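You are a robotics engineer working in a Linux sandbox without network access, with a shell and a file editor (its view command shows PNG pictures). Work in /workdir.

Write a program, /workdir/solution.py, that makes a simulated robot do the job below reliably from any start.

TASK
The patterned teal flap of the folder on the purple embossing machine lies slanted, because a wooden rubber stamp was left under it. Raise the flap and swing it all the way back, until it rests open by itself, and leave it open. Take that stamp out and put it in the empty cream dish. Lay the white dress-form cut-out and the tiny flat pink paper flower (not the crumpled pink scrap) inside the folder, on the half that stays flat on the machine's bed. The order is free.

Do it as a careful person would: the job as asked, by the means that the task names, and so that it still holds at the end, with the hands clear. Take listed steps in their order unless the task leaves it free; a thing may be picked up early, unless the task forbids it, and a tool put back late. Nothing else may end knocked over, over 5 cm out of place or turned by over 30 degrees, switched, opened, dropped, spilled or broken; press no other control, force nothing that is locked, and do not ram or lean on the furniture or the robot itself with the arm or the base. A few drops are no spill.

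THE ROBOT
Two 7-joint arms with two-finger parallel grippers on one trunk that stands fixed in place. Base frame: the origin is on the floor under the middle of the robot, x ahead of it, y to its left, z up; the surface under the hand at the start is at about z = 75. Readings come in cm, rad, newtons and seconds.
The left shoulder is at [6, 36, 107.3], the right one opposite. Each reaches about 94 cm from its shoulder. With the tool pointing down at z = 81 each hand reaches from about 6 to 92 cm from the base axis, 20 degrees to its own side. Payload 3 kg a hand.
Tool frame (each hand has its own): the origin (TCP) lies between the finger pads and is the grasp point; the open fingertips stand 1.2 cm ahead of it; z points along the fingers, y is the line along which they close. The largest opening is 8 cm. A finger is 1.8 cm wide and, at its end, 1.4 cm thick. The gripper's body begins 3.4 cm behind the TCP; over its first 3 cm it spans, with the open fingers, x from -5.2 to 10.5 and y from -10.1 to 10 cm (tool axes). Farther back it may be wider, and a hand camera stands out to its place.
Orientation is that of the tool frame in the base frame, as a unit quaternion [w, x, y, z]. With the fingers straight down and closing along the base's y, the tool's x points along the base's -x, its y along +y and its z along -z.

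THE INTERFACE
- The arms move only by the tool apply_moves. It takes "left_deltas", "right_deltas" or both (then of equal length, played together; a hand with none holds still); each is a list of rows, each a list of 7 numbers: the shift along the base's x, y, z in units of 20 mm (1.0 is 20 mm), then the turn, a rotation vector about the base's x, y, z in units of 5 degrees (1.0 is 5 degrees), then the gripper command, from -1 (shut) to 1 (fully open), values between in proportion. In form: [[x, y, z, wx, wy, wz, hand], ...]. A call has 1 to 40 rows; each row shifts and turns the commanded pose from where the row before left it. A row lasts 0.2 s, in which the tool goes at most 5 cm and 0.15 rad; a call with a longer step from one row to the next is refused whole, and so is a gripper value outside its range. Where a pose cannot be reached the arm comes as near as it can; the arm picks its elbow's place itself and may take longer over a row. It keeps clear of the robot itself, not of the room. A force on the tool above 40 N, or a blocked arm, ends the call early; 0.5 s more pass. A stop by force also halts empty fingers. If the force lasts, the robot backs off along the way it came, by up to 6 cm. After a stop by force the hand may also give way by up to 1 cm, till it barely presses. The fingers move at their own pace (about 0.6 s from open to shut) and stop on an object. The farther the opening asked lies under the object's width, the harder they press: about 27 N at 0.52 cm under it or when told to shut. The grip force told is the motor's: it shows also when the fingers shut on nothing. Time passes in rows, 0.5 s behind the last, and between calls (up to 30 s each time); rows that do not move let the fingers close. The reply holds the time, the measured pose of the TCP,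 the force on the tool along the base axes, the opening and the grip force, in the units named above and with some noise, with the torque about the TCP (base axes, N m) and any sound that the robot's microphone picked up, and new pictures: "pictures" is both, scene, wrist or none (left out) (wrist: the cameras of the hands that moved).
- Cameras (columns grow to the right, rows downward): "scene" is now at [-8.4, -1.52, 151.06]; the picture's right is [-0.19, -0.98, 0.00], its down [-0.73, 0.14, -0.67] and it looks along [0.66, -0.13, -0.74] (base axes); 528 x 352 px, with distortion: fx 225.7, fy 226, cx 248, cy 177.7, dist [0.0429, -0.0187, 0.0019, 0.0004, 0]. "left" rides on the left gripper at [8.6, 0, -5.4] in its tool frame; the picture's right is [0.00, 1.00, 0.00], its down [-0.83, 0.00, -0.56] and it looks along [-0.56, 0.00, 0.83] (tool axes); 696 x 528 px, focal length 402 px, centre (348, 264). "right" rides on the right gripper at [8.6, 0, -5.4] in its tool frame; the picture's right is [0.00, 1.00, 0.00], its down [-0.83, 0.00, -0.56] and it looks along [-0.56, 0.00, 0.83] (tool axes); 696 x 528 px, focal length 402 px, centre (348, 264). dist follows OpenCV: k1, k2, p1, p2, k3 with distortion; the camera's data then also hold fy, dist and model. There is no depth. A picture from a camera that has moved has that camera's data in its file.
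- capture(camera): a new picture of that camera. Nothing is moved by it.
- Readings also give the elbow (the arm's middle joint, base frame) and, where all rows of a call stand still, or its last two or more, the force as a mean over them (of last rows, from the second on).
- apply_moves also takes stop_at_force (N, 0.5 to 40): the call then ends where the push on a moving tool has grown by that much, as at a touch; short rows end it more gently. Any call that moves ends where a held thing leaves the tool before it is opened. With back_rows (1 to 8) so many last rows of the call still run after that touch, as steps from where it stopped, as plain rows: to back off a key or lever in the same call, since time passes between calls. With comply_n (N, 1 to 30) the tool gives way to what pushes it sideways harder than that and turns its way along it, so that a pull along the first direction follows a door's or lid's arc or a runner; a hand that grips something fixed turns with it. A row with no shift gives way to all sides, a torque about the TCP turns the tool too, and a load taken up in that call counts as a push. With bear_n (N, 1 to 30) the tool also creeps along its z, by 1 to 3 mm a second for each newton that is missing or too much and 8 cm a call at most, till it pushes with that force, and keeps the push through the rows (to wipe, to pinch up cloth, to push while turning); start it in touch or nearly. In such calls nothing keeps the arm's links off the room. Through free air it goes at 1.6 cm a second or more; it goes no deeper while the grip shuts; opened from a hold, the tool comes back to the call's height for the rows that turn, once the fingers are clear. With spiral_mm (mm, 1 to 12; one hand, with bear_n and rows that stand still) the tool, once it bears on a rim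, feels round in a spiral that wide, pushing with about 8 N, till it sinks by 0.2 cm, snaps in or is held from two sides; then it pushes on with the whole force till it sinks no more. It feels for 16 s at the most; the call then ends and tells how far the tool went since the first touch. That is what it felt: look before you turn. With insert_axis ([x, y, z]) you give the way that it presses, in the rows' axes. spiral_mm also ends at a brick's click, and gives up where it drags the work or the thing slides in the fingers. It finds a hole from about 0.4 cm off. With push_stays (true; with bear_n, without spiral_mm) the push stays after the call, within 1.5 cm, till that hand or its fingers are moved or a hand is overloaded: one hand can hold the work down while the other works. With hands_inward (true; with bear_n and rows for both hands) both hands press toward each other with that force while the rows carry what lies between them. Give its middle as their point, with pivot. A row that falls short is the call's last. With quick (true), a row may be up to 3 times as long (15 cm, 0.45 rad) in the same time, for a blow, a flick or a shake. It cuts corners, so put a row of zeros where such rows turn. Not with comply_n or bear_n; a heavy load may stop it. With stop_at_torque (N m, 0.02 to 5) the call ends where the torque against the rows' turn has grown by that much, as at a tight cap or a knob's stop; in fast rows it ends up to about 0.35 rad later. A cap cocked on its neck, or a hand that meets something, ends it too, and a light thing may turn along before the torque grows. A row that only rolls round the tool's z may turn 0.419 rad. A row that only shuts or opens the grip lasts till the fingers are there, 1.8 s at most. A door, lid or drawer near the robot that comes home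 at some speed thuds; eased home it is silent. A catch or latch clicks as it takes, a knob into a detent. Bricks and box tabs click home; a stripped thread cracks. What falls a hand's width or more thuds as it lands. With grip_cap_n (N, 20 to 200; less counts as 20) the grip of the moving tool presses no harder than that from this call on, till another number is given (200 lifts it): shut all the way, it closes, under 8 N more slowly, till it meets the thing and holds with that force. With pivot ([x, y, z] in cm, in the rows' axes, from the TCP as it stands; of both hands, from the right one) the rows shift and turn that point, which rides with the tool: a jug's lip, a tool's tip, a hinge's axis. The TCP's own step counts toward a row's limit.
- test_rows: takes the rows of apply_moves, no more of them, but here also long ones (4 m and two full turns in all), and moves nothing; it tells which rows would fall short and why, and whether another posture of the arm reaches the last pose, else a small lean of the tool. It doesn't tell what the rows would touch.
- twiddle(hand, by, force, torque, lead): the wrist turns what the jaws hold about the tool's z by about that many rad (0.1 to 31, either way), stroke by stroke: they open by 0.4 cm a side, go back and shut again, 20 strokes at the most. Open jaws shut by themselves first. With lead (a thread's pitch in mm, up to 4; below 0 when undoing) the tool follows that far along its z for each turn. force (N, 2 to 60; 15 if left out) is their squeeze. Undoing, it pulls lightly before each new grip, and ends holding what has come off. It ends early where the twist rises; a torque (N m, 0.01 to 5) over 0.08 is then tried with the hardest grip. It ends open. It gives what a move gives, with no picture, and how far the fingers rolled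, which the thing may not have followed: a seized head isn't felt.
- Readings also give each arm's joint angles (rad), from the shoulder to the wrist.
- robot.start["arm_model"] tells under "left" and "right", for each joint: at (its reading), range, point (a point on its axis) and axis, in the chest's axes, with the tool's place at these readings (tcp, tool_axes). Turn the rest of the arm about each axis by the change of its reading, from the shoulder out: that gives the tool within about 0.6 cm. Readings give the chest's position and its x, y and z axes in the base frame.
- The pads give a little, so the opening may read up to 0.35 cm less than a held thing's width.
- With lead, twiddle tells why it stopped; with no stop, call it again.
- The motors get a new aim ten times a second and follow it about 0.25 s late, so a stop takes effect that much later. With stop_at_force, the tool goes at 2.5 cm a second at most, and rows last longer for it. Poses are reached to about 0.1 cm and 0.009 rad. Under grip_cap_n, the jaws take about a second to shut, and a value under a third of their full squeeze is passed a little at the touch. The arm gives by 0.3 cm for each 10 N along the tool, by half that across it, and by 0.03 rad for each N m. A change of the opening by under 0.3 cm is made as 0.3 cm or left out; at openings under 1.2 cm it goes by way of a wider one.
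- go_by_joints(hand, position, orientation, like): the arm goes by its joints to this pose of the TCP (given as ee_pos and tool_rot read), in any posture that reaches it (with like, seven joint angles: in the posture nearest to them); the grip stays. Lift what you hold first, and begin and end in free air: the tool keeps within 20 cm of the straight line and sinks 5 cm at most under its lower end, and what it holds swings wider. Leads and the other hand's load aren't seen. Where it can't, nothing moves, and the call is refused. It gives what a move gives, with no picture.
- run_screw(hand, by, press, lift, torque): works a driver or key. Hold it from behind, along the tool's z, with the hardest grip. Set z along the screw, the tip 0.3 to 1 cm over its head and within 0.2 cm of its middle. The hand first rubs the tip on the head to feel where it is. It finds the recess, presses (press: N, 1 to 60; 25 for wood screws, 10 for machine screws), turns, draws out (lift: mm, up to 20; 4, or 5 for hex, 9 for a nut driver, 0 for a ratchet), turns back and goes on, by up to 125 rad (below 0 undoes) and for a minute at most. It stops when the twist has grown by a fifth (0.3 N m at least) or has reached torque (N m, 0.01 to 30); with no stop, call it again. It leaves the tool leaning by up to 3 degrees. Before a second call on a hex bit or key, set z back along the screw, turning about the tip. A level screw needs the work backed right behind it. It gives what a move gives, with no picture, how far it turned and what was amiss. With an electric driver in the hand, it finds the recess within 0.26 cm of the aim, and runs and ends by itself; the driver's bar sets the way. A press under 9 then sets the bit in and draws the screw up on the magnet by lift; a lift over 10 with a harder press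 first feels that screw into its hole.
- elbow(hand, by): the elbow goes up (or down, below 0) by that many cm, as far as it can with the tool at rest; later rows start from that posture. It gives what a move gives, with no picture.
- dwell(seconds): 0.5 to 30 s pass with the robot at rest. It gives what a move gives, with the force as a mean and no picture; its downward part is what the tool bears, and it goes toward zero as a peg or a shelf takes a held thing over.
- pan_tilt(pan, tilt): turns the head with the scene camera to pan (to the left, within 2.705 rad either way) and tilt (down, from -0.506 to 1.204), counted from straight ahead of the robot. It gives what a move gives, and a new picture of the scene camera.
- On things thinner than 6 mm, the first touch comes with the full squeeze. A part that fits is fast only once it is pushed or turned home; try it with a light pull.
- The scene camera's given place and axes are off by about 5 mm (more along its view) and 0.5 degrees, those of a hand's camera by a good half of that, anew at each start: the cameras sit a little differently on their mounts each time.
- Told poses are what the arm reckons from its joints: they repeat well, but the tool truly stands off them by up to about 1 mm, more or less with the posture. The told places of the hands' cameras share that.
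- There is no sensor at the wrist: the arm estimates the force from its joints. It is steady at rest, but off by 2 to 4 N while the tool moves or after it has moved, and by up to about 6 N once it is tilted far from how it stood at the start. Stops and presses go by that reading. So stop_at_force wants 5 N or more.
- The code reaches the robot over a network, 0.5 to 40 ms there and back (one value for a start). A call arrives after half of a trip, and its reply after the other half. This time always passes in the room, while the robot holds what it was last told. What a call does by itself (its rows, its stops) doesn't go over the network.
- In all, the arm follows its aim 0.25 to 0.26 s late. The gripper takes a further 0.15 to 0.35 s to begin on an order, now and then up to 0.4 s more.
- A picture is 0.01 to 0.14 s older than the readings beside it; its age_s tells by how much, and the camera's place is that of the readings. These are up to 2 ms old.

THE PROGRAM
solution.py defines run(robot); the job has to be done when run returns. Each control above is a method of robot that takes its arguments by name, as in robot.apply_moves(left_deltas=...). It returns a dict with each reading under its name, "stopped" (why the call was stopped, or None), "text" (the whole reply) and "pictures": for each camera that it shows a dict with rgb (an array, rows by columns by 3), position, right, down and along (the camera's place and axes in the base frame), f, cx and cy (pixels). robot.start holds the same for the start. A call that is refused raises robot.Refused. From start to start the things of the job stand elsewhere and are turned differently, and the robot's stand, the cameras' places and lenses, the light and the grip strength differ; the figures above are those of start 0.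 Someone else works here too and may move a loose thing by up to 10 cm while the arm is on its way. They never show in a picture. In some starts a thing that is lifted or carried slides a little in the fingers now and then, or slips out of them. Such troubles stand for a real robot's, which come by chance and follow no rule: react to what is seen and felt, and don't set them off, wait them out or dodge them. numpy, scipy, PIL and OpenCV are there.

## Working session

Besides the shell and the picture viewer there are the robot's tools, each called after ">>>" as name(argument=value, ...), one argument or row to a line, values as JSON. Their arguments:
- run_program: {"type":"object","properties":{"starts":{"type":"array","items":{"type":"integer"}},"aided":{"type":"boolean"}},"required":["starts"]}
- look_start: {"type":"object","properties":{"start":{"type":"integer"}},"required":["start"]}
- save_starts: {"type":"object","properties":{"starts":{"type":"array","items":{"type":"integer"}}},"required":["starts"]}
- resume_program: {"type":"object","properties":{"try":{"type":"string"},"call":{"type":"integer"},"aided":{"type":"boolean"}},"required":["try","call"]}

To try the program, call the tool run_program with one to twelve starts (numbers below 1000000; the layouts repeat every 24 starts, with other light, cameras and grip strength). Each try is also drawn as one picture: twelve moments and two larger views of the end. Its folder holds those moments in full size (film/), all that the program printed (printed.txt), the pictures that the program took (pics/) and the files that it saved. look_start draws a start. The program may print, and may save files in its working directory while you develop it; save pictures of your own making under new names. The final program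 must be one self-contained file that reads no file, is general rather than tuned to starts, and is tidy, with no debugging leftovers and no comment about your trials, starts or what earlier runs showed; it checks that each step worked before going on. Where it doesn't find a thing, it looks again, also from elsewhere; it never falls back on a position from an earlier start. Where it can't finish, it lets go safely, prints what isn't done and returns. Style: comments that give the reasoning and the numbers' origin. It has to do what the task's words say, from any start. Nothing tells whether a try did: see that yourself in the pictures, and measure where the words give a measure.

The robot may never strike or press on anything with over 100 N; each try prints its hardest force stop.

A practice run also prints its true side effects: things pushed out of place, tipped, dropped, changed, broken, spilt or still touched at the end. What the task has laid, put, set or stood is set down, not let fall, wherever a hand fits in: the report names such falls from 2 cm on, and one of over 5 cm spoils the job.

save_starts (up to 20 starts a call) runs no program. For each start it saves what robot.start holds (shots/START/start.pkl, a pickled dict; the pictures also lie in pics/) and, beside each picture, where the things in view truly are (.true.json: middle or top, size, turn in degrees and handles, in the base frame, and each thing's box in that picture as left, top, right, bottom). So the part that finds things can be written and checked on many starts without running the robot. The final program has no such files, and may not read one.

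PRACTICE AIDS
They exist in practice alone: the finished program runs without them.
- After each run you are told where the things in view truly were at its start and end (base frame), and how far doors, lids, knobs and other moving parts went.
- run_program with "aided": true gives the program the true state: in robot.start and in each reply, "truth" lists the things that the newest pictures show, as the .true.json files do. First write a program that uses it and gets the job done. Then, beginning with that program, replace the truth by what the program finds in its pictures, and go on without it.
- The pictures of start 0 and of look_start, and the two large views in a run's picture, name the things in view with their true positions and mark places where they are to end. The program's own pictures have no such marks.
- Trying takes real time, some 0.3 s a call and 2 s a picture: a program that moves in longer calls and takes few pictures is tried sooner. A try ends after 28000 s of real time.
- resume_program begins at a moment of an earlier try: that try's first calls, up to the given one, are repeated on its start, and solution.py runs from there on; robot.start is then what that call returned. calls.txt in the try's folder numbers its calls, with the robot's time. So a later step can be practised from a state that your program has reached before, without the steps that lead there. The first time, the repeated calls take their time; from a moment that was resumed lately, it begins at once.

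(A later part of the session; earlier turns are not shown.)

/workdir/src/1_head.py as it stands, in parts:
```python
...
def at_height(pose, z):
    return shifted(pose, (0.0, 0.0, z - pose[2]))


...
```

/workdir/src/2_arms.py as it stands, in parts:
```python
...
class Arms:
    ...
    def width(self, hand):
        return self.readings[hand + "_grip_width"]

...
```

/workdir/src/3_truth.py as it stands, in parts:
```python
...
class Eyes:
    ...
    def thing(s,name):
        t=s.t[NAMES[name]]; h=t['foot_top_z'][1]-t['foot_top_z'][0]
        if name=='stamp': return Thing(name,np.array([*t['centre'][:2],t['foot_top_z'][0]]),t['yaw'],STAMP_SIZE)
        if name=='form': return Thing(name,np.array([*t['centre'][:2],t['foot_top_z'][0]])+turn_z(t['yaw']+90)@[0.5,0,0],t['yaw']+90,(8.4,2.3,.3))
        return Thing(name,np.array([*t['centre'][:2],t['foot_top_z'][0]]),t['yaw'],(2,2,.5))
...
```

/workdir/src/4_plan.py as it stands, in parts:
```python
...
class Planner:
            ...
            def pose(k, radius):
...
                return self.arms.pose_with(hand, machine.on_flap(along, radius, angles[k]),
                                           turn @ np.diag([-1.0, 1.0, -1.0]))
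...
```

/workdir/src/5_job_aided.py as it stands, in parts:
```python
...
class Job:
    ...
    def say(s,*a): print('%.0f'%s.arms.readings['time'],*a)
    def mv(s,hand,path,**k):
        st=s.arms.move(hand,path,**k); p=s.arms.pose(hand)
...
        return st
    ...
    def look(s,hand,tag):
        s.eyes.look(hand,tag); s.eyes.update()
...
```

```bash
cd /workdir; cat src/4_plan.py src/3_truth.py src/5_job_aided.py
```

```text
# ---------------------------------------------------------------- planning

@dataclass
class Grasp:
    hand: str
    pose: np.ndarray
    lean: float
    side: float
    width: float            # of the thing between the pads
    opening: float          # on the way down
    load: np.ndarray        # points of the held thing, in the tool's axes
    foot: np.ndarray        # the middle of its foot, likewise
    thing: Thing


class Planner:
    """Chooses hands, postures and routes that are in reach and clear of the room."""

    HOVER = 7.0             # from this height over its grasp a thing is in the middle of the picture

    def __init__(self, arms, room):
        self.arms, self.room = arms, room

    def route(self, hand, start, goal):
        """For the empty hand: up, across and down. 88 cm clears the small things on the desk; higher
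        routes, or ones drawn back toward the robot, are for passing the raised flap."""
        options = []
        for height, back in itertools.product((88.0, 93.0, 98.0, 103.0), (0.0, 4.0, 10.0)):
            vias = [at_height(shifted(pose, (-back, 0, 0)), max(height, pose[2])) for pose in (start, goal)]
            options.append((height + 2 * back, [start, *vias, goal]))
        opening = self.arms.opening[hand]

        def clearance(path, enough):
            # The two ends were checked when they were chosen, and may be meant to be tight.
            inner = [pose for pose in steps_along(path, 2.0, 10.0)
                     if min(np.linalg.norm(pose[:3] - end[:3]) for end in (start, goal)) > 2.5]
            return self.room.clearance(hand, inner, opening, enough=enough) if inner else np.inf

        path = best_option(options, clearance, wanted=2.0, least=0.5)
        return path and path[1:]

    def swing(self, goal_angle):
        """A hand and its poses to lead the flap's free edge, loosely between the fingers, to an angle.
        The fingers may stand askew to the flap by 32 degrees, which keeps the wide gripper off the
        desk at both ends of the arc, and lets the hand tilt toward its own shoulder for reach."""
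        machine = self.room.machine
        angles = np.linspace(machine.flap, goal_angle, int(abs(goal_angle - machine.flap) / 5) + 2)
        options = []
        for hand, along, low, high, bias in itertools.product(HANDS, (-4.5, -6.0), (8, 15, 22), (8, 15, 22, 29),
                                                              range(-30, 31, 10)):
            leans = np.interp(np.abs(angles - 90), (15, 60), (high, low))
            sides = np.clip(90 - angles + bias, -max(35.0, angles.max() - 120), max(40.0, 60 - angles.min()))
            askew = np.abs(sides - (90 - angles))
            if askew.max() <= 32:
                options.append((low + 0.6 * high + 0.5 * abs(bias) + 5 * abs(along), (hand, along, leans, sides, askew)))

        def poses(hand, along, leans, sides, _):
            def pose(k, radius):
                turn = Rotation.from_euler("ZXY", [machine.yaw, sides[k], -leans[k]], degrees=True).as_matrix()
                return self.arms.pose_with(hand, machine.on_flap(along, radius, angles[k]),
                                           turn @ np.diag([-1.0, 1.0, -1.0]))
            inside, outside = FLAP_WIDTH - 0.9, FLAP_WIDTH + 3.8
            return pose(0, outside), [pose(k, inside) for k in range(len(angles))], pose(-1, outside)

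        def clearance(option, enough):
            before, arc, after = poses(*option)
            legs = [([before, arc[0]], angles[0]), ([arc[-1], after], angles[-1])]
            legs += [([pose], angle) for pose, angle in zip(arc, angles)]
            least = np.inf
            for path, angle in legs:
                least = min(least, self.room.clearance(option[0], path, 4.5, touch=("flap",), enough=enough,
                                                       machine=replace(machine, flap=angle)))
                if least < enough:
                    break
            return least

        option = best_option(options, clearance, wanted=1.2)
        return option and (option[0], *poses(*option), option[4])

    def grasp_at(self, hand, thing, yaw, lean, side, width):
        """Flat things are pinched with the fingertips on their support. The stamp is held by its top
        1.1 cm, since fingers at its ends do not fit under the dish's rim."""
        length, breadth, height = thing.size
        depth = 1.1 if thing.name == "stamp" else height
        pose = make_pose(thing.foot, self.arms.unwound(hand, yaw), lean, side)
        pose[:3] += (height - depth) * UP - TIP * axes_of(pose)[:, 2]
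        flat = axes_of(make_pose(thing.foot, yaw, lean))    # the pads square the thing up as they close
        foot = TIP * UP - (height - depth) * UP @ flat
        body = box_skin((-length / 2, length / 2), (-breadth / 2, breadth / 2), (0.0, height))
        return Grasp(hand, pose, lean, side, width, min(OPEN, width + 2.4), foot + body @ turn_z(thing.yaw).T @ flat, foot, thing)

    def grasps(self, thing):
        """All ways to take the thing, with their costs. The hand leans only about the line along
        which it closes, so the pads stay flat on the thing's sides; for the stamp it may also tilt a
        little sideways, to keep the gripper off the upright flap."""
        length, breadth, _ = thing.size
        if thing.name == "stamp":
            ways = [(0, breadth, 0), (90, length, 3)]
            leans, lean_cost, sides = range(-30, 31, 5), 0.5, (0, -4, 4, -8, 8)
        else:
            ways = [(turn, breadth, 0) for turn in ((0,) if thing.name == "form" else range(0, 180, 15))]
            leans, lean_cost, sides = (0, -6, 6, -12, 12, -18, 18), 5.0, (0,)
        for hand, (turn, width, cost), flip, lean, side in itertools.product(HANDS, ways, (0, 180), leans, sides):
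            grasp = self.grasp_at(hand, thing, thing.yaw + turn + flip, lean, side, width)
            if self.arms.reaches(hand, grasp.pose):
                yield cost + lean_cost * abs(lean) + abs(side) + 0.04 * abs(grasp.pose[3]), grasp

    def grasp_clearance(self, grasp, enough):
        return self.room.clearance(grasp.hand, [shifted(grasp.pose, self.HOVER * UP), grasp.pose], grasp.opening,
                                   touch=("support", "dish") if self.in_dish(grasp.thing) else ("support",),
                                   enough=enough)

    def in_dish(self, thing):
        return np.linalg.norm(thing.foot[:2] - self.room.dish) < DISH_RADIUS - 1.0

    def put_pose(self, grasp, foot, yaw, tip=(0.0, 0.0)):
        """The hand's pose with the thing's foot at `foot`, the hand at `yaw`, the thing tipped by `tip`."""
        pose = make_pose(foot, self.arms.unwound(grasp.hand, yaw), grasp.lean)
        pose[4:] += tip
        pose[:3] = foot - axes_of(pose) @ grasp.foot
        return pose

    def tips(self, hand, foot, amounts):
        """Extra tilts that lean the fingers away from the shoulder, which lengthens the reach."""
        out = foot - self.arms.shoulder[hand]
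        return [(amount, amount * np.array([out[1], -out[0]]) / np.hypot(out[0], out[1])) for amount in amounts]

    def dish_puts(self, grasp):
        """The stamp's corners rest on the dish's wall, 1.2 cm over the table."""
        foot = np.array([*self.room.dish, TABLE + 1.2])
        for yaw, (amount, tip) in itertools.product(range(-180, 180, 15), self.tips(grasp.hand, foot, (0, 5, 10, 15))):
            pose = self.put_pose(grasp, foot, yaw, tip)
            tips = np.vstack([box_skin(*box) for box in finger_boxes(grasp.width + 0.8)]) @ axes_of(pose).T + pose[:3]
            over_wall = np.linalg.norm(tips[:, :2] - foot[:2], axis=1) > DISH_RADIUS - 1.0
            pose[2] += max(0.0, DISH_RIM + 0.15 - tips[over_wall, 2].min())
            yield 3 * amount + 0.05 * abs(pose[3] - grasp.pose[3]), pose

    def folder_puts(self, grasp, taken):
        """Places in the near part of the flat half, where the reach is shortest: the form lengthwise,
        the flower beside it, each 1.4 cm or more inside the edges and off the points in `taken`."""
        machine, thing = self.room.machine, grasp.thing
        if thing.name == "form":
            spots = [(-1.3, -9.3, 0), (-1.3, -6.6, 10), (-1.3, -4.2, 20)]
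            yaws = [grasp.pose[3] + machine.yaw - thing.yaw + flip for flip in (0, 180)]
        else:
            spots = [(a, b, 2 * np.hypot(a + 4, b + 4.3)) for a in (-4.0, -1.0, 2.0) for b in (-3.3, -4.3, -6.6, -9.8)]
            yaws = range(-180, 180, 30)
        for (a, b, cost), yaw in itertools.product(spots, yaws):
            foot = machine.to_base([a, b, BED])
            for amount, tip in self.tips(grasp.hand, foot, (0, 3, 6, 9, 12, 16, 20)):
                pose = self.put_pose(grasp, foot, yaw, tip)
                if len(taken):
                    pads = [box_skin(*box) for box in finger_boxes(grasp.width + 1.0)[::2]]
                    points = np.vstack([grasp.load, *pads]) @ axes_of(pose).T + pose[:3]
                    if np.linalg.norm(points[:, None, :2] - taken[None, :, :2], axis=-1).min() < 0.6:
                        continue
                yield cost + 3 * amount + 0.05 * abs(pose[3] - grasp.pose[3]), pose

    def carry(self, grasp, start, put):
        """A low way to a point over `put`, so that what slips falls only a little: the load passes
        1.2 cm over the bed, and round the front of the flap and the dish where it has to."""
        machine = self.room.machine
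        options = []
        for rise, front in itertools.product((1.2, 3.0, 6.0, 17.0), (None, -12.0, -15.0, -18.0, -22.0)):
            ends = []
            for pose in (start, put):
                lowest = (grasp.load @ axes_of(pose).T)[:, 2].min()
                ends.append(at_height(pose, max(pose[2], BED + rise - lowest)))
            vias = [] if front is None else [
                shifted(end, turn_z(machine.yaw) @ [min(0.0, front - machine.to_local(end[:3])[0]), 0, 0]) for end in ends]
            options.append((6 * rise + (0 if front is None else -front), [ends[0], *vias, ends[1]]))
        return best_option(options, lambda path, enough: self.room.clearance(
            grasp.hand, path, grasp.width, grasp.load, enough=enough), wanted=1.15)

    def put(self, grasp, start, taken):
        """Where to set the held thing down and the way there, with the cost; or None."""
        stamp = grasp.thing.name == "stamp"
        options = self.dish_puts(grasp) if stamp else self.folder_puts(grasp, taken)
        options = [(cost, (cost, pose)) for cost, pose in options if self.arms.reaches(grasp.hand, pose)]

        def clearance(option, enough):
            return self.room.clearance(grasp.hand, [shifted(option[1], 5 * UP), option[1]], grasp.width + 1.0,
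                                       touch=("support", "dish"), enough=enough)

        for _ in range(4):
            option = best_option(options, clearance)
            if option is None:
                break
            path = self.carry(grasp, start, option[1])
            if path:
                return (*option, path)
            options = [other for other in options if other[1] is not option]
        return None

    def fetch(self, thing, taken):
        """The cheapest clear grasp from which the thing can also be set down; or None."""
        best, best_cost = None, np.inf
        for cost, grasp in sorted(self.grasps(thing), key=lambda pair: pair[0]):
            if cost >= best_cost:
                break
            gap = self.grasp_clearance(grasp, 0.5)
            cost += 40 * max(0.0, 1.2 - gap)
            if gap >= 0.5 and cost < best_cost:
                put = self.put(grasp, grasp.pose, taken)
                if put and cost + put[0] < best_cost:
                    best, best_cost = grasp, cost + put[0]
        return best


NAMES={'stamp':'rubber stamp','form':'chipboard dress form','flower':'paper flower','dish':'bead dish'}
class Eyes:
    def __init__(s,robot,arms,room):
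        s.robot,s.arms,s.room=robot,arms,room; s.t={}; s.n=0; s.log=[]
        s.take(robot.start)
    def take(s,r):
        for t in r.get('truth',[]):
            o=s.t.get(t['name'])
            if o and 'centre' in t and np.linalg.norm(np.subtract(t['centre'],o['centre']))>0.25: print('   moved',t['name'],o['centre'],'->',t['centre'],t.get('yaw'),t.get('tilt'),t.get('now'),'t',s.arms.readings['time'])
            s.t[t['name']]=t
    def look(s,cam,tag=''):
        r=s.robot.capture(camera=cam); s.take(r)
        import pickle
        p=dict(r['pictures'][cam]); p.pop('rgb')
        s.log.append(dict(tag=tag,cam=cam,pic=p,truth=r.get('truth'),width=s.arms.width(cam) if cam!='scene' else 0,pose=s.arms.pose(cam) if cam!='scene' else 0))
        pickle.dump(s.log,open('log.pkl','wb'))
        return r
    def machine(s):
        t=s.t['embossing folder lid']; return Machine(t['pivot'][0],t['pivot'][1],0.,t['now'])
    def thing(s,name):
        t=s.t[NAMES[name]]; h=t['foot_top_z'][1]-t['foot_top_z'][0]
        if name=='stamp': return Thing(name,np.array([*t['centre'][:2],t['foot_top_z'][0]]),t['yaw'],STAMP_SIZE)
        if name=='form': return Thing(name,np.array([*t['centre'][:2],t['foot_top_z'][0]])+turn_z(t['yaw']+90)@[0.5,0,0],t['yaw']+90,(8.4,2.3,.3))
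        return Thing(name,np.array([*t['centre'][:2],t['foot_top_z'][0]]),t['yaw'],(2,2,.5))
    def update(s):
        s.room.machine=s.machine()
        if 'bead dish' in s.t: s.room.dish=np.array(s.t['bead dish']['centre'][:2])
        s.room.posts=np.array([[*s.t['bead tub']['centre'][:2],2.8,80.6]]) if 'bead tub' in s.t else np.zeros((0,4))


np.set_printoptions(precision=2,suppress=True)
import builtins
def print(*a):
    with open('out.txt','a') as f: builtins.print(*a,file=f)

class Job:
    def __init__(s,robot):
        s.arms=Arms(robot); s.room=Room(s.arms); s.plan=Planner(s.arms,s.room); s.eyes=Eyes(robot,s.arms,s.room); s.robot=robot
    def say(s,*a): print('%.0f'%s.arms.readings['time'],*a)
    def mv(s,hand,path,**k):
        st=s.arms.move(hand,path,**k); p=s.arms.pose(hand)
        if st or np.linalg.norm(p[:3]-path[-1][:3])>0.3: s.say('  move',hand,st and st[:110],'off',p-path[-1],'F',s.arms.readings[hand+'_contact_force'])
        return st
    def parking(s,hand):
        sign=1 if hand=='left' else -1
        return make_pose((46,30*sign,104),-42*sign,12)
    def travel(s,hand,goal):
        other='left' if hand=='right' else 'right'
        for h,g in ((other,s.parking(other)),(hand,goal)):
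            p=s.arms.pose(h)
            if np.abs(p-g).max()>1.0 or h==hand:
                path=s.plan.route(h,p,g)
                if path is None: raise GiveUp('no route')
                s.mv(h,path)
    def look(s,hand,tag):
        s.eyes.look(hand,tag); s.eyes.update()
    def survey(s,tag):
        m=s.room.machine
        hand='right' if m.y<6 else 'left'
        s.arms.grip(hand,8)
        s.travel(hand,make_pose(m.to_base([-21,-4,101]),m.yaw,-14))
        s.look(hand,tag); s.look('left' if hand=='right' else 'right',tag+'_other')
        s.travel(hand,make_pose(m.to_base([-12,-5,99]),m.yaw,-5)); s.look(hand,tag+'_near')
    def swing(s,angle):
        hand,before,arc,after,askew=s.plan.swing(angle)
        s.say('swing',hand,arc[0],arc[-1])
        s.travel(hand,before); s.look(hand,'flap_before'); s.arms.grip(hand,4.5)
        s.mv(hand,[arc[0]],step=1.0,stop_at_force=10)
        for i in range(0,len(arc)-1,6):
            mu=np.radians(askew[i:i+7].max())
            s.arms.grip(hand,max(1.4,2*(TIP*np.sin(mu)+0.4)/np.cos(mu)))
            s.mv(hand,arc[i+1:i+7],step=1.2)
        s.arms.grip(hand,3.5)
        s.mv(hand,[after],step=1.0)
        s.look(hand,'flap_after'); s.say('flap',s.room.machine.flap)
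    def fetch(s,name):
        taken=np.zeros((0,3))
        if name=='flower':
            f=s.eyes.thing('form'); taken=box_skin((-4.7,3.7),(-1.45,1.45),(0,.1))@turn_z(f.yaw).T+f.foot
        for k in range(3):
            th=s.eyes.thing(name)
            g=s.plan.fetch(th,taken); hand=g.hand
            s.arms.grip(hand,8)
            s.travel(hand,shifted(g.pose,7*UP)); s.look(hand,'hover_'+name)
            if np.linalg.norm(s.eyes.thing(name).foot-th.foot)<0.2: break
        s.say('grasp',name,hand,g.pose)
        s.arms.grip(hand,g.opening)
        if name=='stamp': s.mv(hand,[g.pose],stop_at_force=8)
        else:
            s.mv(hand,[shifted(g.pose,1.0*UP)],step=2)
            s.mv(hand,[shifted(g.pose,-0.6*UP)],step=0.2,stop_at_force=TOUCH)
            s.robot.dwell(seconds=0.5)
            s.mv(hand,[at_height(g.pose,g.pose[2]+0.03)])
        s.look(hand,'down_'+name)
        s.arms.grip(hand,0,grip_cap_n=200 if name=='stamp' else 20)
        s.say('closed',s.arms.width(hand),s.arms.readings[hand+'_grasp_force'],s.arms.readings[hand+'_contact_force'])
        cost,put,path=s.plan.put(g,g.pose,taken)
        s.mv(hand,path[:1],step=1); s.look(hand,'lifted_'+name); s.say('lifted',s.arms.width(hand))
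        st=s.mv(hand,path[1:],step=2); s.look(hand,'over_'+name); s.say('over',s.arms.width(hand),put)
        if st and s.arms.width(hand)<1:
            s.mv(hand,[shifted(s.arms.pose(hand),5*UP)]); s.arms.grip(hand,8); s.look(hand,'lost_'+name);return
        s.mv(hand,[shifted(put,(0 if name=='stamp' else -0.5)*UP)],step=0.3,stop_at_force=TOUCH)
        s.look(hand,'put_'+name)
        s.arms.grip(hand,s.arms.width(hand)+1.0)
        s.mv(hand,[shifted(put,2*UP)],step=1); s.mv(hand,[shifted(put,5*UP)]); s.arms.grip(hand,8); s.look(hand,'after_'+name)
        s.say('laid',s.eyes.t[NAMES[name]])
def run(robot):
    j=Job(robot); j.eyes.update()
    j.survey('first'); j.swing(102); j.survey('upright')
    for k in range(3):
        if j.plan.in_dish(j.eyes.thing('stamp')): break
        j.fetch('stamp'); j.survey('stamp_done')
    j.swing(150); j.survey('open')
    for n in ('form','flower'):
        for k in range(3):
            if j.eyes.thing(n).foot[2]>78.5: break
            j.fetch(n); j.survey(n+'_done')
    j.travel('right',j.parking('right'))
```

```bash
cd /workdir; cat dev/data.py dev/geo.py dev/truth.py dev/mont.py dev/show.py dev/plantest.py
```

```text
import pickle,glob,json,numpy as np
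from PIL import Image
from show import entries
def all_entries(pattern='/workdir/runs/00[78]_start*'):
    out=[]
    for run in sorted(glob.glob(pattern)):
        known={}
        for e in entries(run):
            for t in e['truth'] or []: known[t['name']]=t
            e['known']=dict(known); e['seen']={t['name']:t for t in e['truth'] or []}; e['run']=run.split('/')[-1]
            out.append(e)
    return out
def picture(e): return dict(e['pic'],rgb=np.array(Image.open(e['file']).convert('RGB')))
def start_entries(starts=range(24)):
    from truth import truth
    out=[]
    for s in starts:
        st=pickle.load(open(f'/workdir/shots/{s}/start.pkl','rb'))
        for c in ('left','right'):
            p=dict(st['pictures'][c]); p.pop('rgb')
            seen={t['name']:t for t in json.load(open(f'/workdir/shots/{s}/pics/000_{c}.true.json'))['things']}
            out.append(dict(tag='start',cam=c,pic=p,file=f'/workdir/shots/{s}/pics/000_{c}.png',known=truth(s),seen=seen,width=8.,run=f'shot{s}',rgb=st['pictures'][c]['rgb']))
    return out
_p=picture
def picture(e): return dict(e['pic'],rgb=e['rgb']) if 'rgb' in e else _p(e)
import json,numpy as np
from PIL import Image
def load(f):
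    c=json.load(open(f+'.json')); c={k:(np.array(v) if isinstance(v,list) else v) for k,v in c.items()}
    c['rgb']=np.array(Image.open(f+'.png').convert('RGB')); return c
def ray(c,u,v):
    d=c['along']+c['right']*(u-c['cx'])/c['f']+c['down']*(v-c['cy'])/c['f']; return d/np.linalg.norm(d)
def proj(c,P):
    d=np.asarray(P,float)-c['position']; z=d@c['along']
    return np.stack([c['cx']+c['f']*(d@c['right'])/z,c['cy']+c['f']*(d@c['down'])/z],-1)
def tri(obs):
    A=np.zeros((3,3));b=np.zeros(3)
    for c,u,v in obs:
        d=ray(c,u,v);M=np.eye(3)-np.outer(d,d);A+=M;b+=M@c['position']
    P=np.linalg.solve(A,b)
    return P.round(2),[float(np.linalg.norm(proj(c,P)-(u,v)).round(1)) for c,u,v in obs]
def onz(c,u,v,z):
    d=ray(c,u,v); return (c['position']+d*(z-c['position'][2])/d[2]).round(2)
import json,glob,pickle
def truth(s):
    d={}
    for c in ['scene','left','right']:
        for t in json.load(open(f'/workdir/shots/{s}/pics/000_{c}.true.json'))['things']:
            d.setdefault(t['name'],t)
    return d
if __name__=='__main__':
  for s in range(24):
    d=truth(s); st=pickle.load(open(f'/workdir/shots/{s}/start.pkl','rb'))
    l=d['embossing folder lid']; f=d['embossing folder']
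    print(s,'lid',l['pivot'],l['axis'],l['handles'],l['now'],l['shut_open'],'fold',f['top'],f['size'],f['yaw'])
    print('    ',*[ (n[:12],d[n]['centre'],d[n]['size'],d[n]['yaw']) for n in ['rubber stamp','chipboard dress form','paper flower','bead dish'] if n in d])
    print('    ',st['left_ee_pos'],st['right_ee_pos'],st['chest position'], [n for n in d if n not in truth(0)])
import sys
from PIL import Image
def mont(files,out,cols=3,scale=1.):
    ims=[Image.open(f).convert('RGB') for f in files]
    w=int(max(i.width for i in ims)*scale);h=int(max(i.height for i in ims)*scale)
    W=Image.new('RGB',(w*min(cols,len(ims)),h*((len(ims)+cols-1)//cols)))
    for k,i in enumerate(ims): W.paste(i.resize((int(i.width*scale),int(i.height*scale)),Image.LANCZOS),(w*(k%cols),h*(k//cols)))
    W.save(out)
if __name__=='__main__':
    mont(sys.argv[3:],'/workdir/dev/a.png',int(sys.argv[1]),float(sys.argv[2]))
import sys,pickle,glob,json,os,numpy as np
from mont import mont
def entries(run):
    log=pickle.load(open(run+'/log.pkl','rb'))
    files=sorted(f for f in glob.glob(run+'/pics/*.png') if not os.path.basename(f).startswith('000_'))
    assert len(files)==len(log),(run,len(files),len(log))
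    for e,f in zip(log,files): e['file']=f
    return log
if __name__=='__main__':
    log=entries(sys.argv[1]); fs=[]
    for t in sys.argv[4:]:
        fs+=[log[int(t)]['file']] if t.isdigit() else [e['file'] for e in log if e['tag']==t]
    print([os.path.basename(f) for f in fs])
    mont(fs,'/workdir/dev/a.png',int(sys.argv[2]),float(sys.argv[3]))
import sys,pickle,time,numpy as np
sys.path.insert(0,'/workdir/dev')
from truth import truth
src=''.join(open('/workdir/src/'+f).read() for f in ['1_head.py','2_arms.py','4_plan.py'])
exec(src)
np.set_printoptions(precision=1,suppress=True)
class R: pass
DISH={4:(70,21),14:(69.5,14.5),21:(63.5,14),22:(59.8,-1.9)}
for s in map(int,sys.argv[1:]):
    r=R(); r.start=pickle.load(open(f'/workdir/shots/{s}/start.pkl','rb')); d=truth(s)
    arms=Arms(r); room=Room(arms); P=Planner(arms,room)
    x,y,_=d['embossing folder lid']['pivot']
    room.machine=Machine(x,y,0,20.5); room.dish=np.array(d['bead dish']['centre'][:2] if 'bead dish' in d else DISH[s]); room.posts=np.array([[x-23.1,y+9.9,2.8,80.6]])
    t0=time.time(); print('==',s,x,y,'dish',room.dish-[x,y])
    sw=P.swing(102); print(' raise',sw and (sw[0],sw[2][0],sw[2][-1]))
    room.machine.flap=102
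    def f(th,taken=np.zeros((0,3))):
        g=P.fetch(th,taken)
        if not g: print('  ',th.name,'NONE'); return
        p=P.put(g,g.pose,taken); print('  ',th.name,g.hand,g.pose[2:],g.width,'gap %.1f'%P.grasp_clearance(g,-9),'put',p[1],'n',len(p[2]),'z %.1f'%p[2][0][2])
    f(Thing('stamp',np.array([x-.2,y-9.6,BED]),90,STAMP_SIZE))
    sw=P.swing(150); print(' lower',sw and (sw[0],sw[2][0],sw[2][-1]))
    room.machine.flap=150
    f(Thing('form',np.array([x-23.8,y-9.1,75]),0,(8.4,2.3,.3)))
    f(Thing('flower',np.array([x-25.1,y-1.1,75]),0,(2,2,.5)),room.machine.to_base(box_skin((-6,2.4),(-10.7,-7.9),(BED,BED+.3))))
    print('   time %.1f'%(time.time()-t0))
```

```bash
cd /workdir; python3 dev/show.py runs/008_start3 3 0.75 first first_other first_near upright upright_near hover_stamp open open_near hover_form
```

```text
['005_right.png', '006_left.png', '008_right.png', '028_right.png', '032_right.png', '035_right.png', '082_right.png', '085_right.png', '089_right.png']
```

View /workdir/dev/a.png

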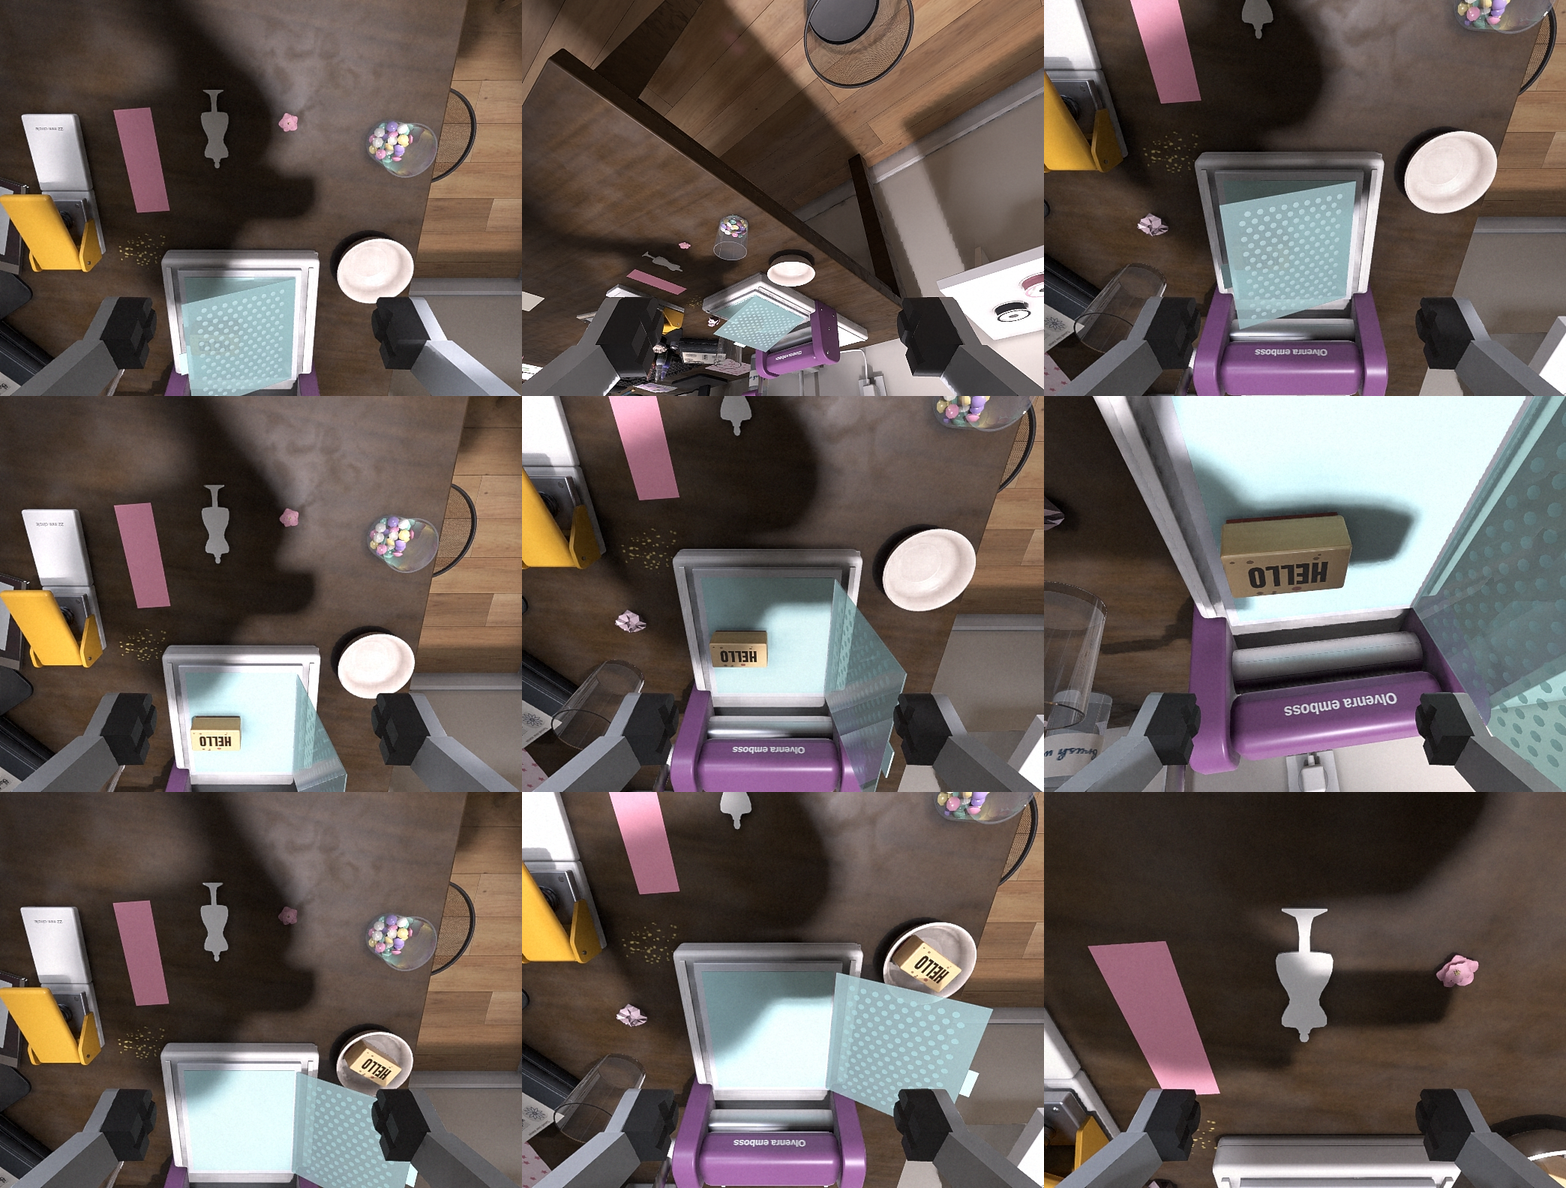

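```bash
cd /workdir; ls runs/008_start22 | head -20; grep -n -B3 -A3 "closed" runs/008_start22/out.txt | cut -c1-260 | head -40; grep -n -i "force" runs/008_start22/calls.txt | cut -c1-220 | grep -v stop_at | head; grep -n "moved" runs/00[78]*/out.txt | cut -c1-200 | head -40; head -5 runs/008_start22/calls.txt | cut -c1-200
```

```text
calls.txt
film
film.png
log.pkl
out.txt
pics
printed.txt
solution.py
2-   moved embossing folder lid [76.1, -7.2, 81.4] -> [76.1, 0.2, 85.6] None None 100.0 t 27.7
3-28 flap 100.0
4-37 grasp stamp right [ 75.9  -10.67  81.59   0.     8.     0.  ]
5:43 closed 5.82 42.8 [0.1, 0.0, -1.1]
6-   moved rubber stamp [75.9, -10.5, 80.2] -> [76.0, -10.6, 81.7] -90.0 0 None t 44.3
7-44 lifted 5.82
8-   moved rubber stamp [76.0, -10.6, 81.7] -> [59.8, -1.9, 81.4] -90.0 8 None t 47.2
--
15-80 flap 150.0
16-93 grasp form right [ 52.3 -10.   76.2   0.    0.    0. ]
17-97   move right stopped in row 7 (right hand): the force on the tool changed by as much as was asked; the commanded pose now l off [ 0.01 -0.08  0.68 -0.11  0.23 -0.34] F [-1.2, -0.4, -0.4]
18:101 closed 2.51 17.0 [0.0, 0.2, -1.3]
19-   moved chipboard dress form [51.8, -10.0, 75.2] -> [51.8, -10.0, 80.1] -90.0 0 None t 103.2
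20-103 lifted 2.51
21-   moved chipboard dress form [51.8, -10.0, 80.1] -> [74.2, -10.1, 80.1] -90.0 0 None t 106.1
--
25-113 laid {'name': 'chipboard dress form', 'centre': [74.2, -10.3, 79.0], 'size': [2.9, 8.4, 0.3], 'yaw': -90.0, 'tilt': 0, 'foot_top_z': [78.9, 79.2]}
26-123 grasp flower right [51.  -2.  76.2 30.   0.   0. ]
27-129   move right stopped in row 7 (right hand): the force on the tool changed by as much as was asked; the commanded pose now l off [-0.07  0.01  0.68 -0.2   0.03 -0.11] F [0.4, -0.6, 0.2]
28:132 closed 2.46 0.1 [0.9, 0.2, 0.7]
29-135 lifted 0.0
30-138 over 0.0 [72.1 -5.2 80.1 60.   0.   0. ]
31-139   move right stopped in row 6 (right hand): the force on the tool changed by as much as was asked; the commanded pose now l off [ 0.03  0.    0.54  0.   -0.16  0.04] F [0.6, 0.6, -0.8]
32-144 laid {'name': 'paper flower', 'centre': [51.0, -2.0, 75.3], 'size': [2.0, 1.9, 0.5], 'yaw': -90.0, 'tilt': 0, 'foot_top_z': [75.0, 75.5]}
33-155 grasp flower right [51.  -2.  76.2 30.   0.   0. ]
34-161   move right stopped in row 8 (right hand): the force on the tool changed by as much as was asked; the commanded pose now l off [-0.02 -0.03  0.68  0.27 -0.11 -0.03] F [-0.2, -0.3, 0.0]
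35:166 closed 1.79 16.5 [-2.2, 0.0, 1.7]
36-   moved paper flower [51.0, -2.0, 75.3] -> [50.9, -2.0, 80.3] -89.0 0 None t 167.9
37-168 lifted 1.79
38-   moved paper flower [50.9, -2.0, 80.3] -> [72.0, -5.3, 80.3] -60.0 0 None t 170.6
runs/008_start1/out.txt:1:   moved pearl paint cap [78.2, -45.8, 83.2] -> [76.3, -47.8, 83.2] -30.0 0 None t 0.0
runs/008_start1/out.txt:3:   moved embossing folder lid [76.1, -2.2, 81.4] -> [76.1, 5.2, 85.6] None None 99.4 t 27.8
runs/008_start1/out.txt:7:   moved rubber stamp [75.9, -5.5, 80.2] -> [76.0, -5.5, 81.8] -90.0 0 None t 44.8
runs/008_start1/out.txt:9:   moved rubber stamp [76.0, -5.5, 81.8] -> [62.8, 15.9, 81.5] -90.0 8 None t 49.4
runs/008_start1/out.txt:11:   moved rubber stamp [62.8, 15.9, 81.5] -> [62.9, 15.9, 78.1] -90.0 8 None t 52.4
runs/008_start1/out.txt:12:   moved rubber stamp [62.9, 15.9, 78.1] -> [62.8, 15.9, 77.4] -90.0 6 None t 57.3
runs/008_start1/out.txt:15:   moved embossing folder lid [76.1, 5.2, 85.6] -> [76.1, 9.9, 82.4] None None 150.0 t 82.8
runs/008_start1/out.txt:20:   moved chipboard dress form [51.8, -5.0, 75.2] -> [51.8, -5.0, 80.2] -90.0 0 None t 106.2
runs/008_start1/out.txt:22:   moved chipboard dress form [51.8, -5.0, 80.2] -> [74.2, -5.2, 80.1] -90.0 0 None t 109.2
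runs/008_start1/out.txt:25:   moved chipboard dress form [74.2, -5.2, 80.1] -> [74.2, -5.2, 79.0] -90.0 0 None t 110.9
runs/008_start1/out.txt:30:   moved paper flower [51.0, 3.0, 75.3] -> [51.0, 3.0, 80.3] -89.0 0 None t 141.9
runs/008_start1/out.txt:32:   moved paper flower [51.0, 3.0, 80.3] -> [72.0, -0.2, 80.2] -89.0 0 None t 144.7
runs/008_start1/out.txt:35:   moved paper flower [72.0, -0.2, 80.2] -> [72.2, -0.2, 79.1] -89.0 0 None t 146.8
runs/008_start14/out.txt:2:   moved rubber stamp [80.9, -5.5, 80.2] -> [84.8, -6.3, 80.2] -56.0 0 None t 11.9
runs/008_start14/out.txt:3:   moved embossing folder lid [81.1, -2.2, 81.3] -> [81.1, 5.2, 85.6] None None 99.4 t 28.2
runs/008_start14/out.txt:7:   moved rubber stamp [84.8, -6.3, 80.2] -> [84.8, -6.3, 83.3] -56.0 0 None t 47.1
runs/008_start14/out.txt:9:   moved rubber stamp [84.8, -6.3, 83.3] -> [70.7, 15.0, 83.3] -119.0 4 None t 52.3
runs/008_start14/out.txt:11:   moved rubber stamp [70.7, 15.0, 83.3] -> [70.7, 14.8, 78.5] -119.0 3 None t 56.1
runs/008_start14/out.txt:12:   moved rubber stamp [70.7, 14.8, 78.5] -> [70.7, 14.9, 77.5] -123.0 4 None t 61.0
runs/008_start14/out.txt:15:   moved embossing folder lid [81.1, 5.2, 85.6] -> [81.1, 9.9, 82.4] None None 150.0 t 87.9
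runs/008_start14/out.txt:20:   moved chipboard dress form [56.8, -5.0, 75.2] -> [56.8, -5.1, 80.1] -90.0 0 None t 112.2
runs/008_start14/out.txt:22:   moved chipboard dress form [56.8, -5.1, 80.1] -> [79.4, -5.2, 80.4] -89.0 3 None t 115.1
runs/008_start14/out.txt:25:   moved chipboard dress form [79.4, -5.2, 80.4] -> [79.3, -5.3, 79.1] -89.0 1 None t 117.2
runs/008_start14/out.txt:30:   moved paper flower [56.0, 3.0, 75.3] -> [56.1, 3.0, 80.3] -89.0 0 None t 153.4
runs/008_start14/out.txt:32:   moved paper flower [56.1, 3.0, 80.3] -> [77.0, -0.1, 80.3] -89.0 3 None t 156.2
runs/008_start14/out.txt:35:   moved paper flower [77.0, -0.1, 80.3] -> [77.2, -0.2, 79.2] -89.0 3 None t 158.0
runs/008_start17/out.txt:2:   moved embossing folder lid [81.1, -2.2, 81.4] -> [81.1, 5.2, 85.6] None None 99.5 t 27.6
runs/008_start17/out.txt:6:   moved rubber stamp [80.9, -5.5, 80.2] -> [80.9, -5.5, 83.5] -90.0 0 None t 53.3
runs/008_start17/out.txt:8:   moved rubber stamp [80.9, -5.5, 83.5] -> [73.7, 14.4, 83.2] -122.0 7 None t 58.4
runs/008_start17/out.txt:10:   moved rubber stamp [73.7, 14.4, 83.2] -> [73.7, 14.4, 78.4] -122.0 7 None t 62.4
runs/008_start17/out.txt:11:   moved rubber stamp [73.7, 14.4, 78.4] -> [73.7, 14.4, 77.4] -119.0 5 None t 67.3
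runs/008_start17/out.txt:14:   moved embossing folder lid [81.1, 5.2, 85.6] -> [81.1, 9.9, 82.4] None None 150.0 t 100.3
runs/008_start17/out.txt:19:   moved chipboard dress form [56.8, -5.0, 75.2] -> [56.7, -5.0, 80.2] -90.0 1 None t 124.7
runs/008_start17/out.txt:21:   moved chipboard dress form [56.7, -5.0, 80.2] -> [79.2, -5.2, 80.5] -91.0 3 None t 127.6
runs/008_start17/out.txt:24:   moved chipboard dress form [79.2, -5.2, 80.5] -> [79.3, -5.1, 79.1] -90.0 1 None t 129.7
runs/008_start17/out.txt:29:   moved paper flower [56.0, 3.0, 75.3] -> [56.0, 3.0, 80.3] -90.0 0 None t 167.4
runs/008_start17/out.txt:31:   moved paper flower [56.0, 3.0, 80.3] -> [77.1, -0.1, 80.4] -89.0 3 None t 170.2
runs/008_start17/out.txt:34:   moved paper flower [77.1, -0.1, 80.4] -> [77.1, -0.2, 79.2] -89.0 3 None t 172.3
runs/008_start22/out.txt:2:   moved embossing folder lid [76.1, -7.2, 81.4] -> [76.1, 0.2, 85.6] None None 100.0 t 27.7
runs/008_start22/out.txt:6:   moved rubber stamp [75.9, -10.5, 80.2] -> [76.0, -10.6, 81.7] -90.0 0 None t 44.3
1 1.1 s apply_moves
2 3.7 s apply_moves
3 6.6 s apply_moves
4 6.6 s capture
5 6.6 s capture
```

```bash
cd /workdir/src; python3 - <<'E'
s=open('5_job_aided.py').read()
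s=s.replace("""            s.robot.dwell(seconds=0.5)
            s.mv(hand,[at_height(g.pose,g.pose[2]+0.03)])
""","""            z0=s.arms.pose(hand)[2]
            s.mv(hand,[at_height(g.pose,z0+0.1)])
            s.say('touch',z0-g.pose[2],s.arms.pose(hand)-g.pose,s.arms.readings[hand+'_contact_force'])
""")
s=s.replace("""s.arms.readings[hand+'_contact_force'])
        cost""","""s.arms.readings[hand+'_contact_force'],s.arms.readings['stopped'])
        cost""")
s=s.replace("s.mv(hand,path[:1],step=1); s.look(hand,'lifted_'+name); s.say('lifted',s.arms.width(hand))","s.mv(hand,path[:1],step=1); s.look(hand,'lifted_'+name); s.say('lifted',s.arms.width(hand))")
s=s.replace("if st and s.arms.width(hand)<1:","if st or s.arms.width(hand)<1:")
s=s.replace("if j.eyes.thing(n).foot[2]>78.5: break","if 78.5<j.eyes.thing(n).foot[2]<79.3: break")
open('5_job_aided.py','w').write(s)
E
cat 1_head.py 2_arms.py 3_truth.py 4_plan.py 5_job_aided.py > ../solution.py
```

```text
(no output)
```

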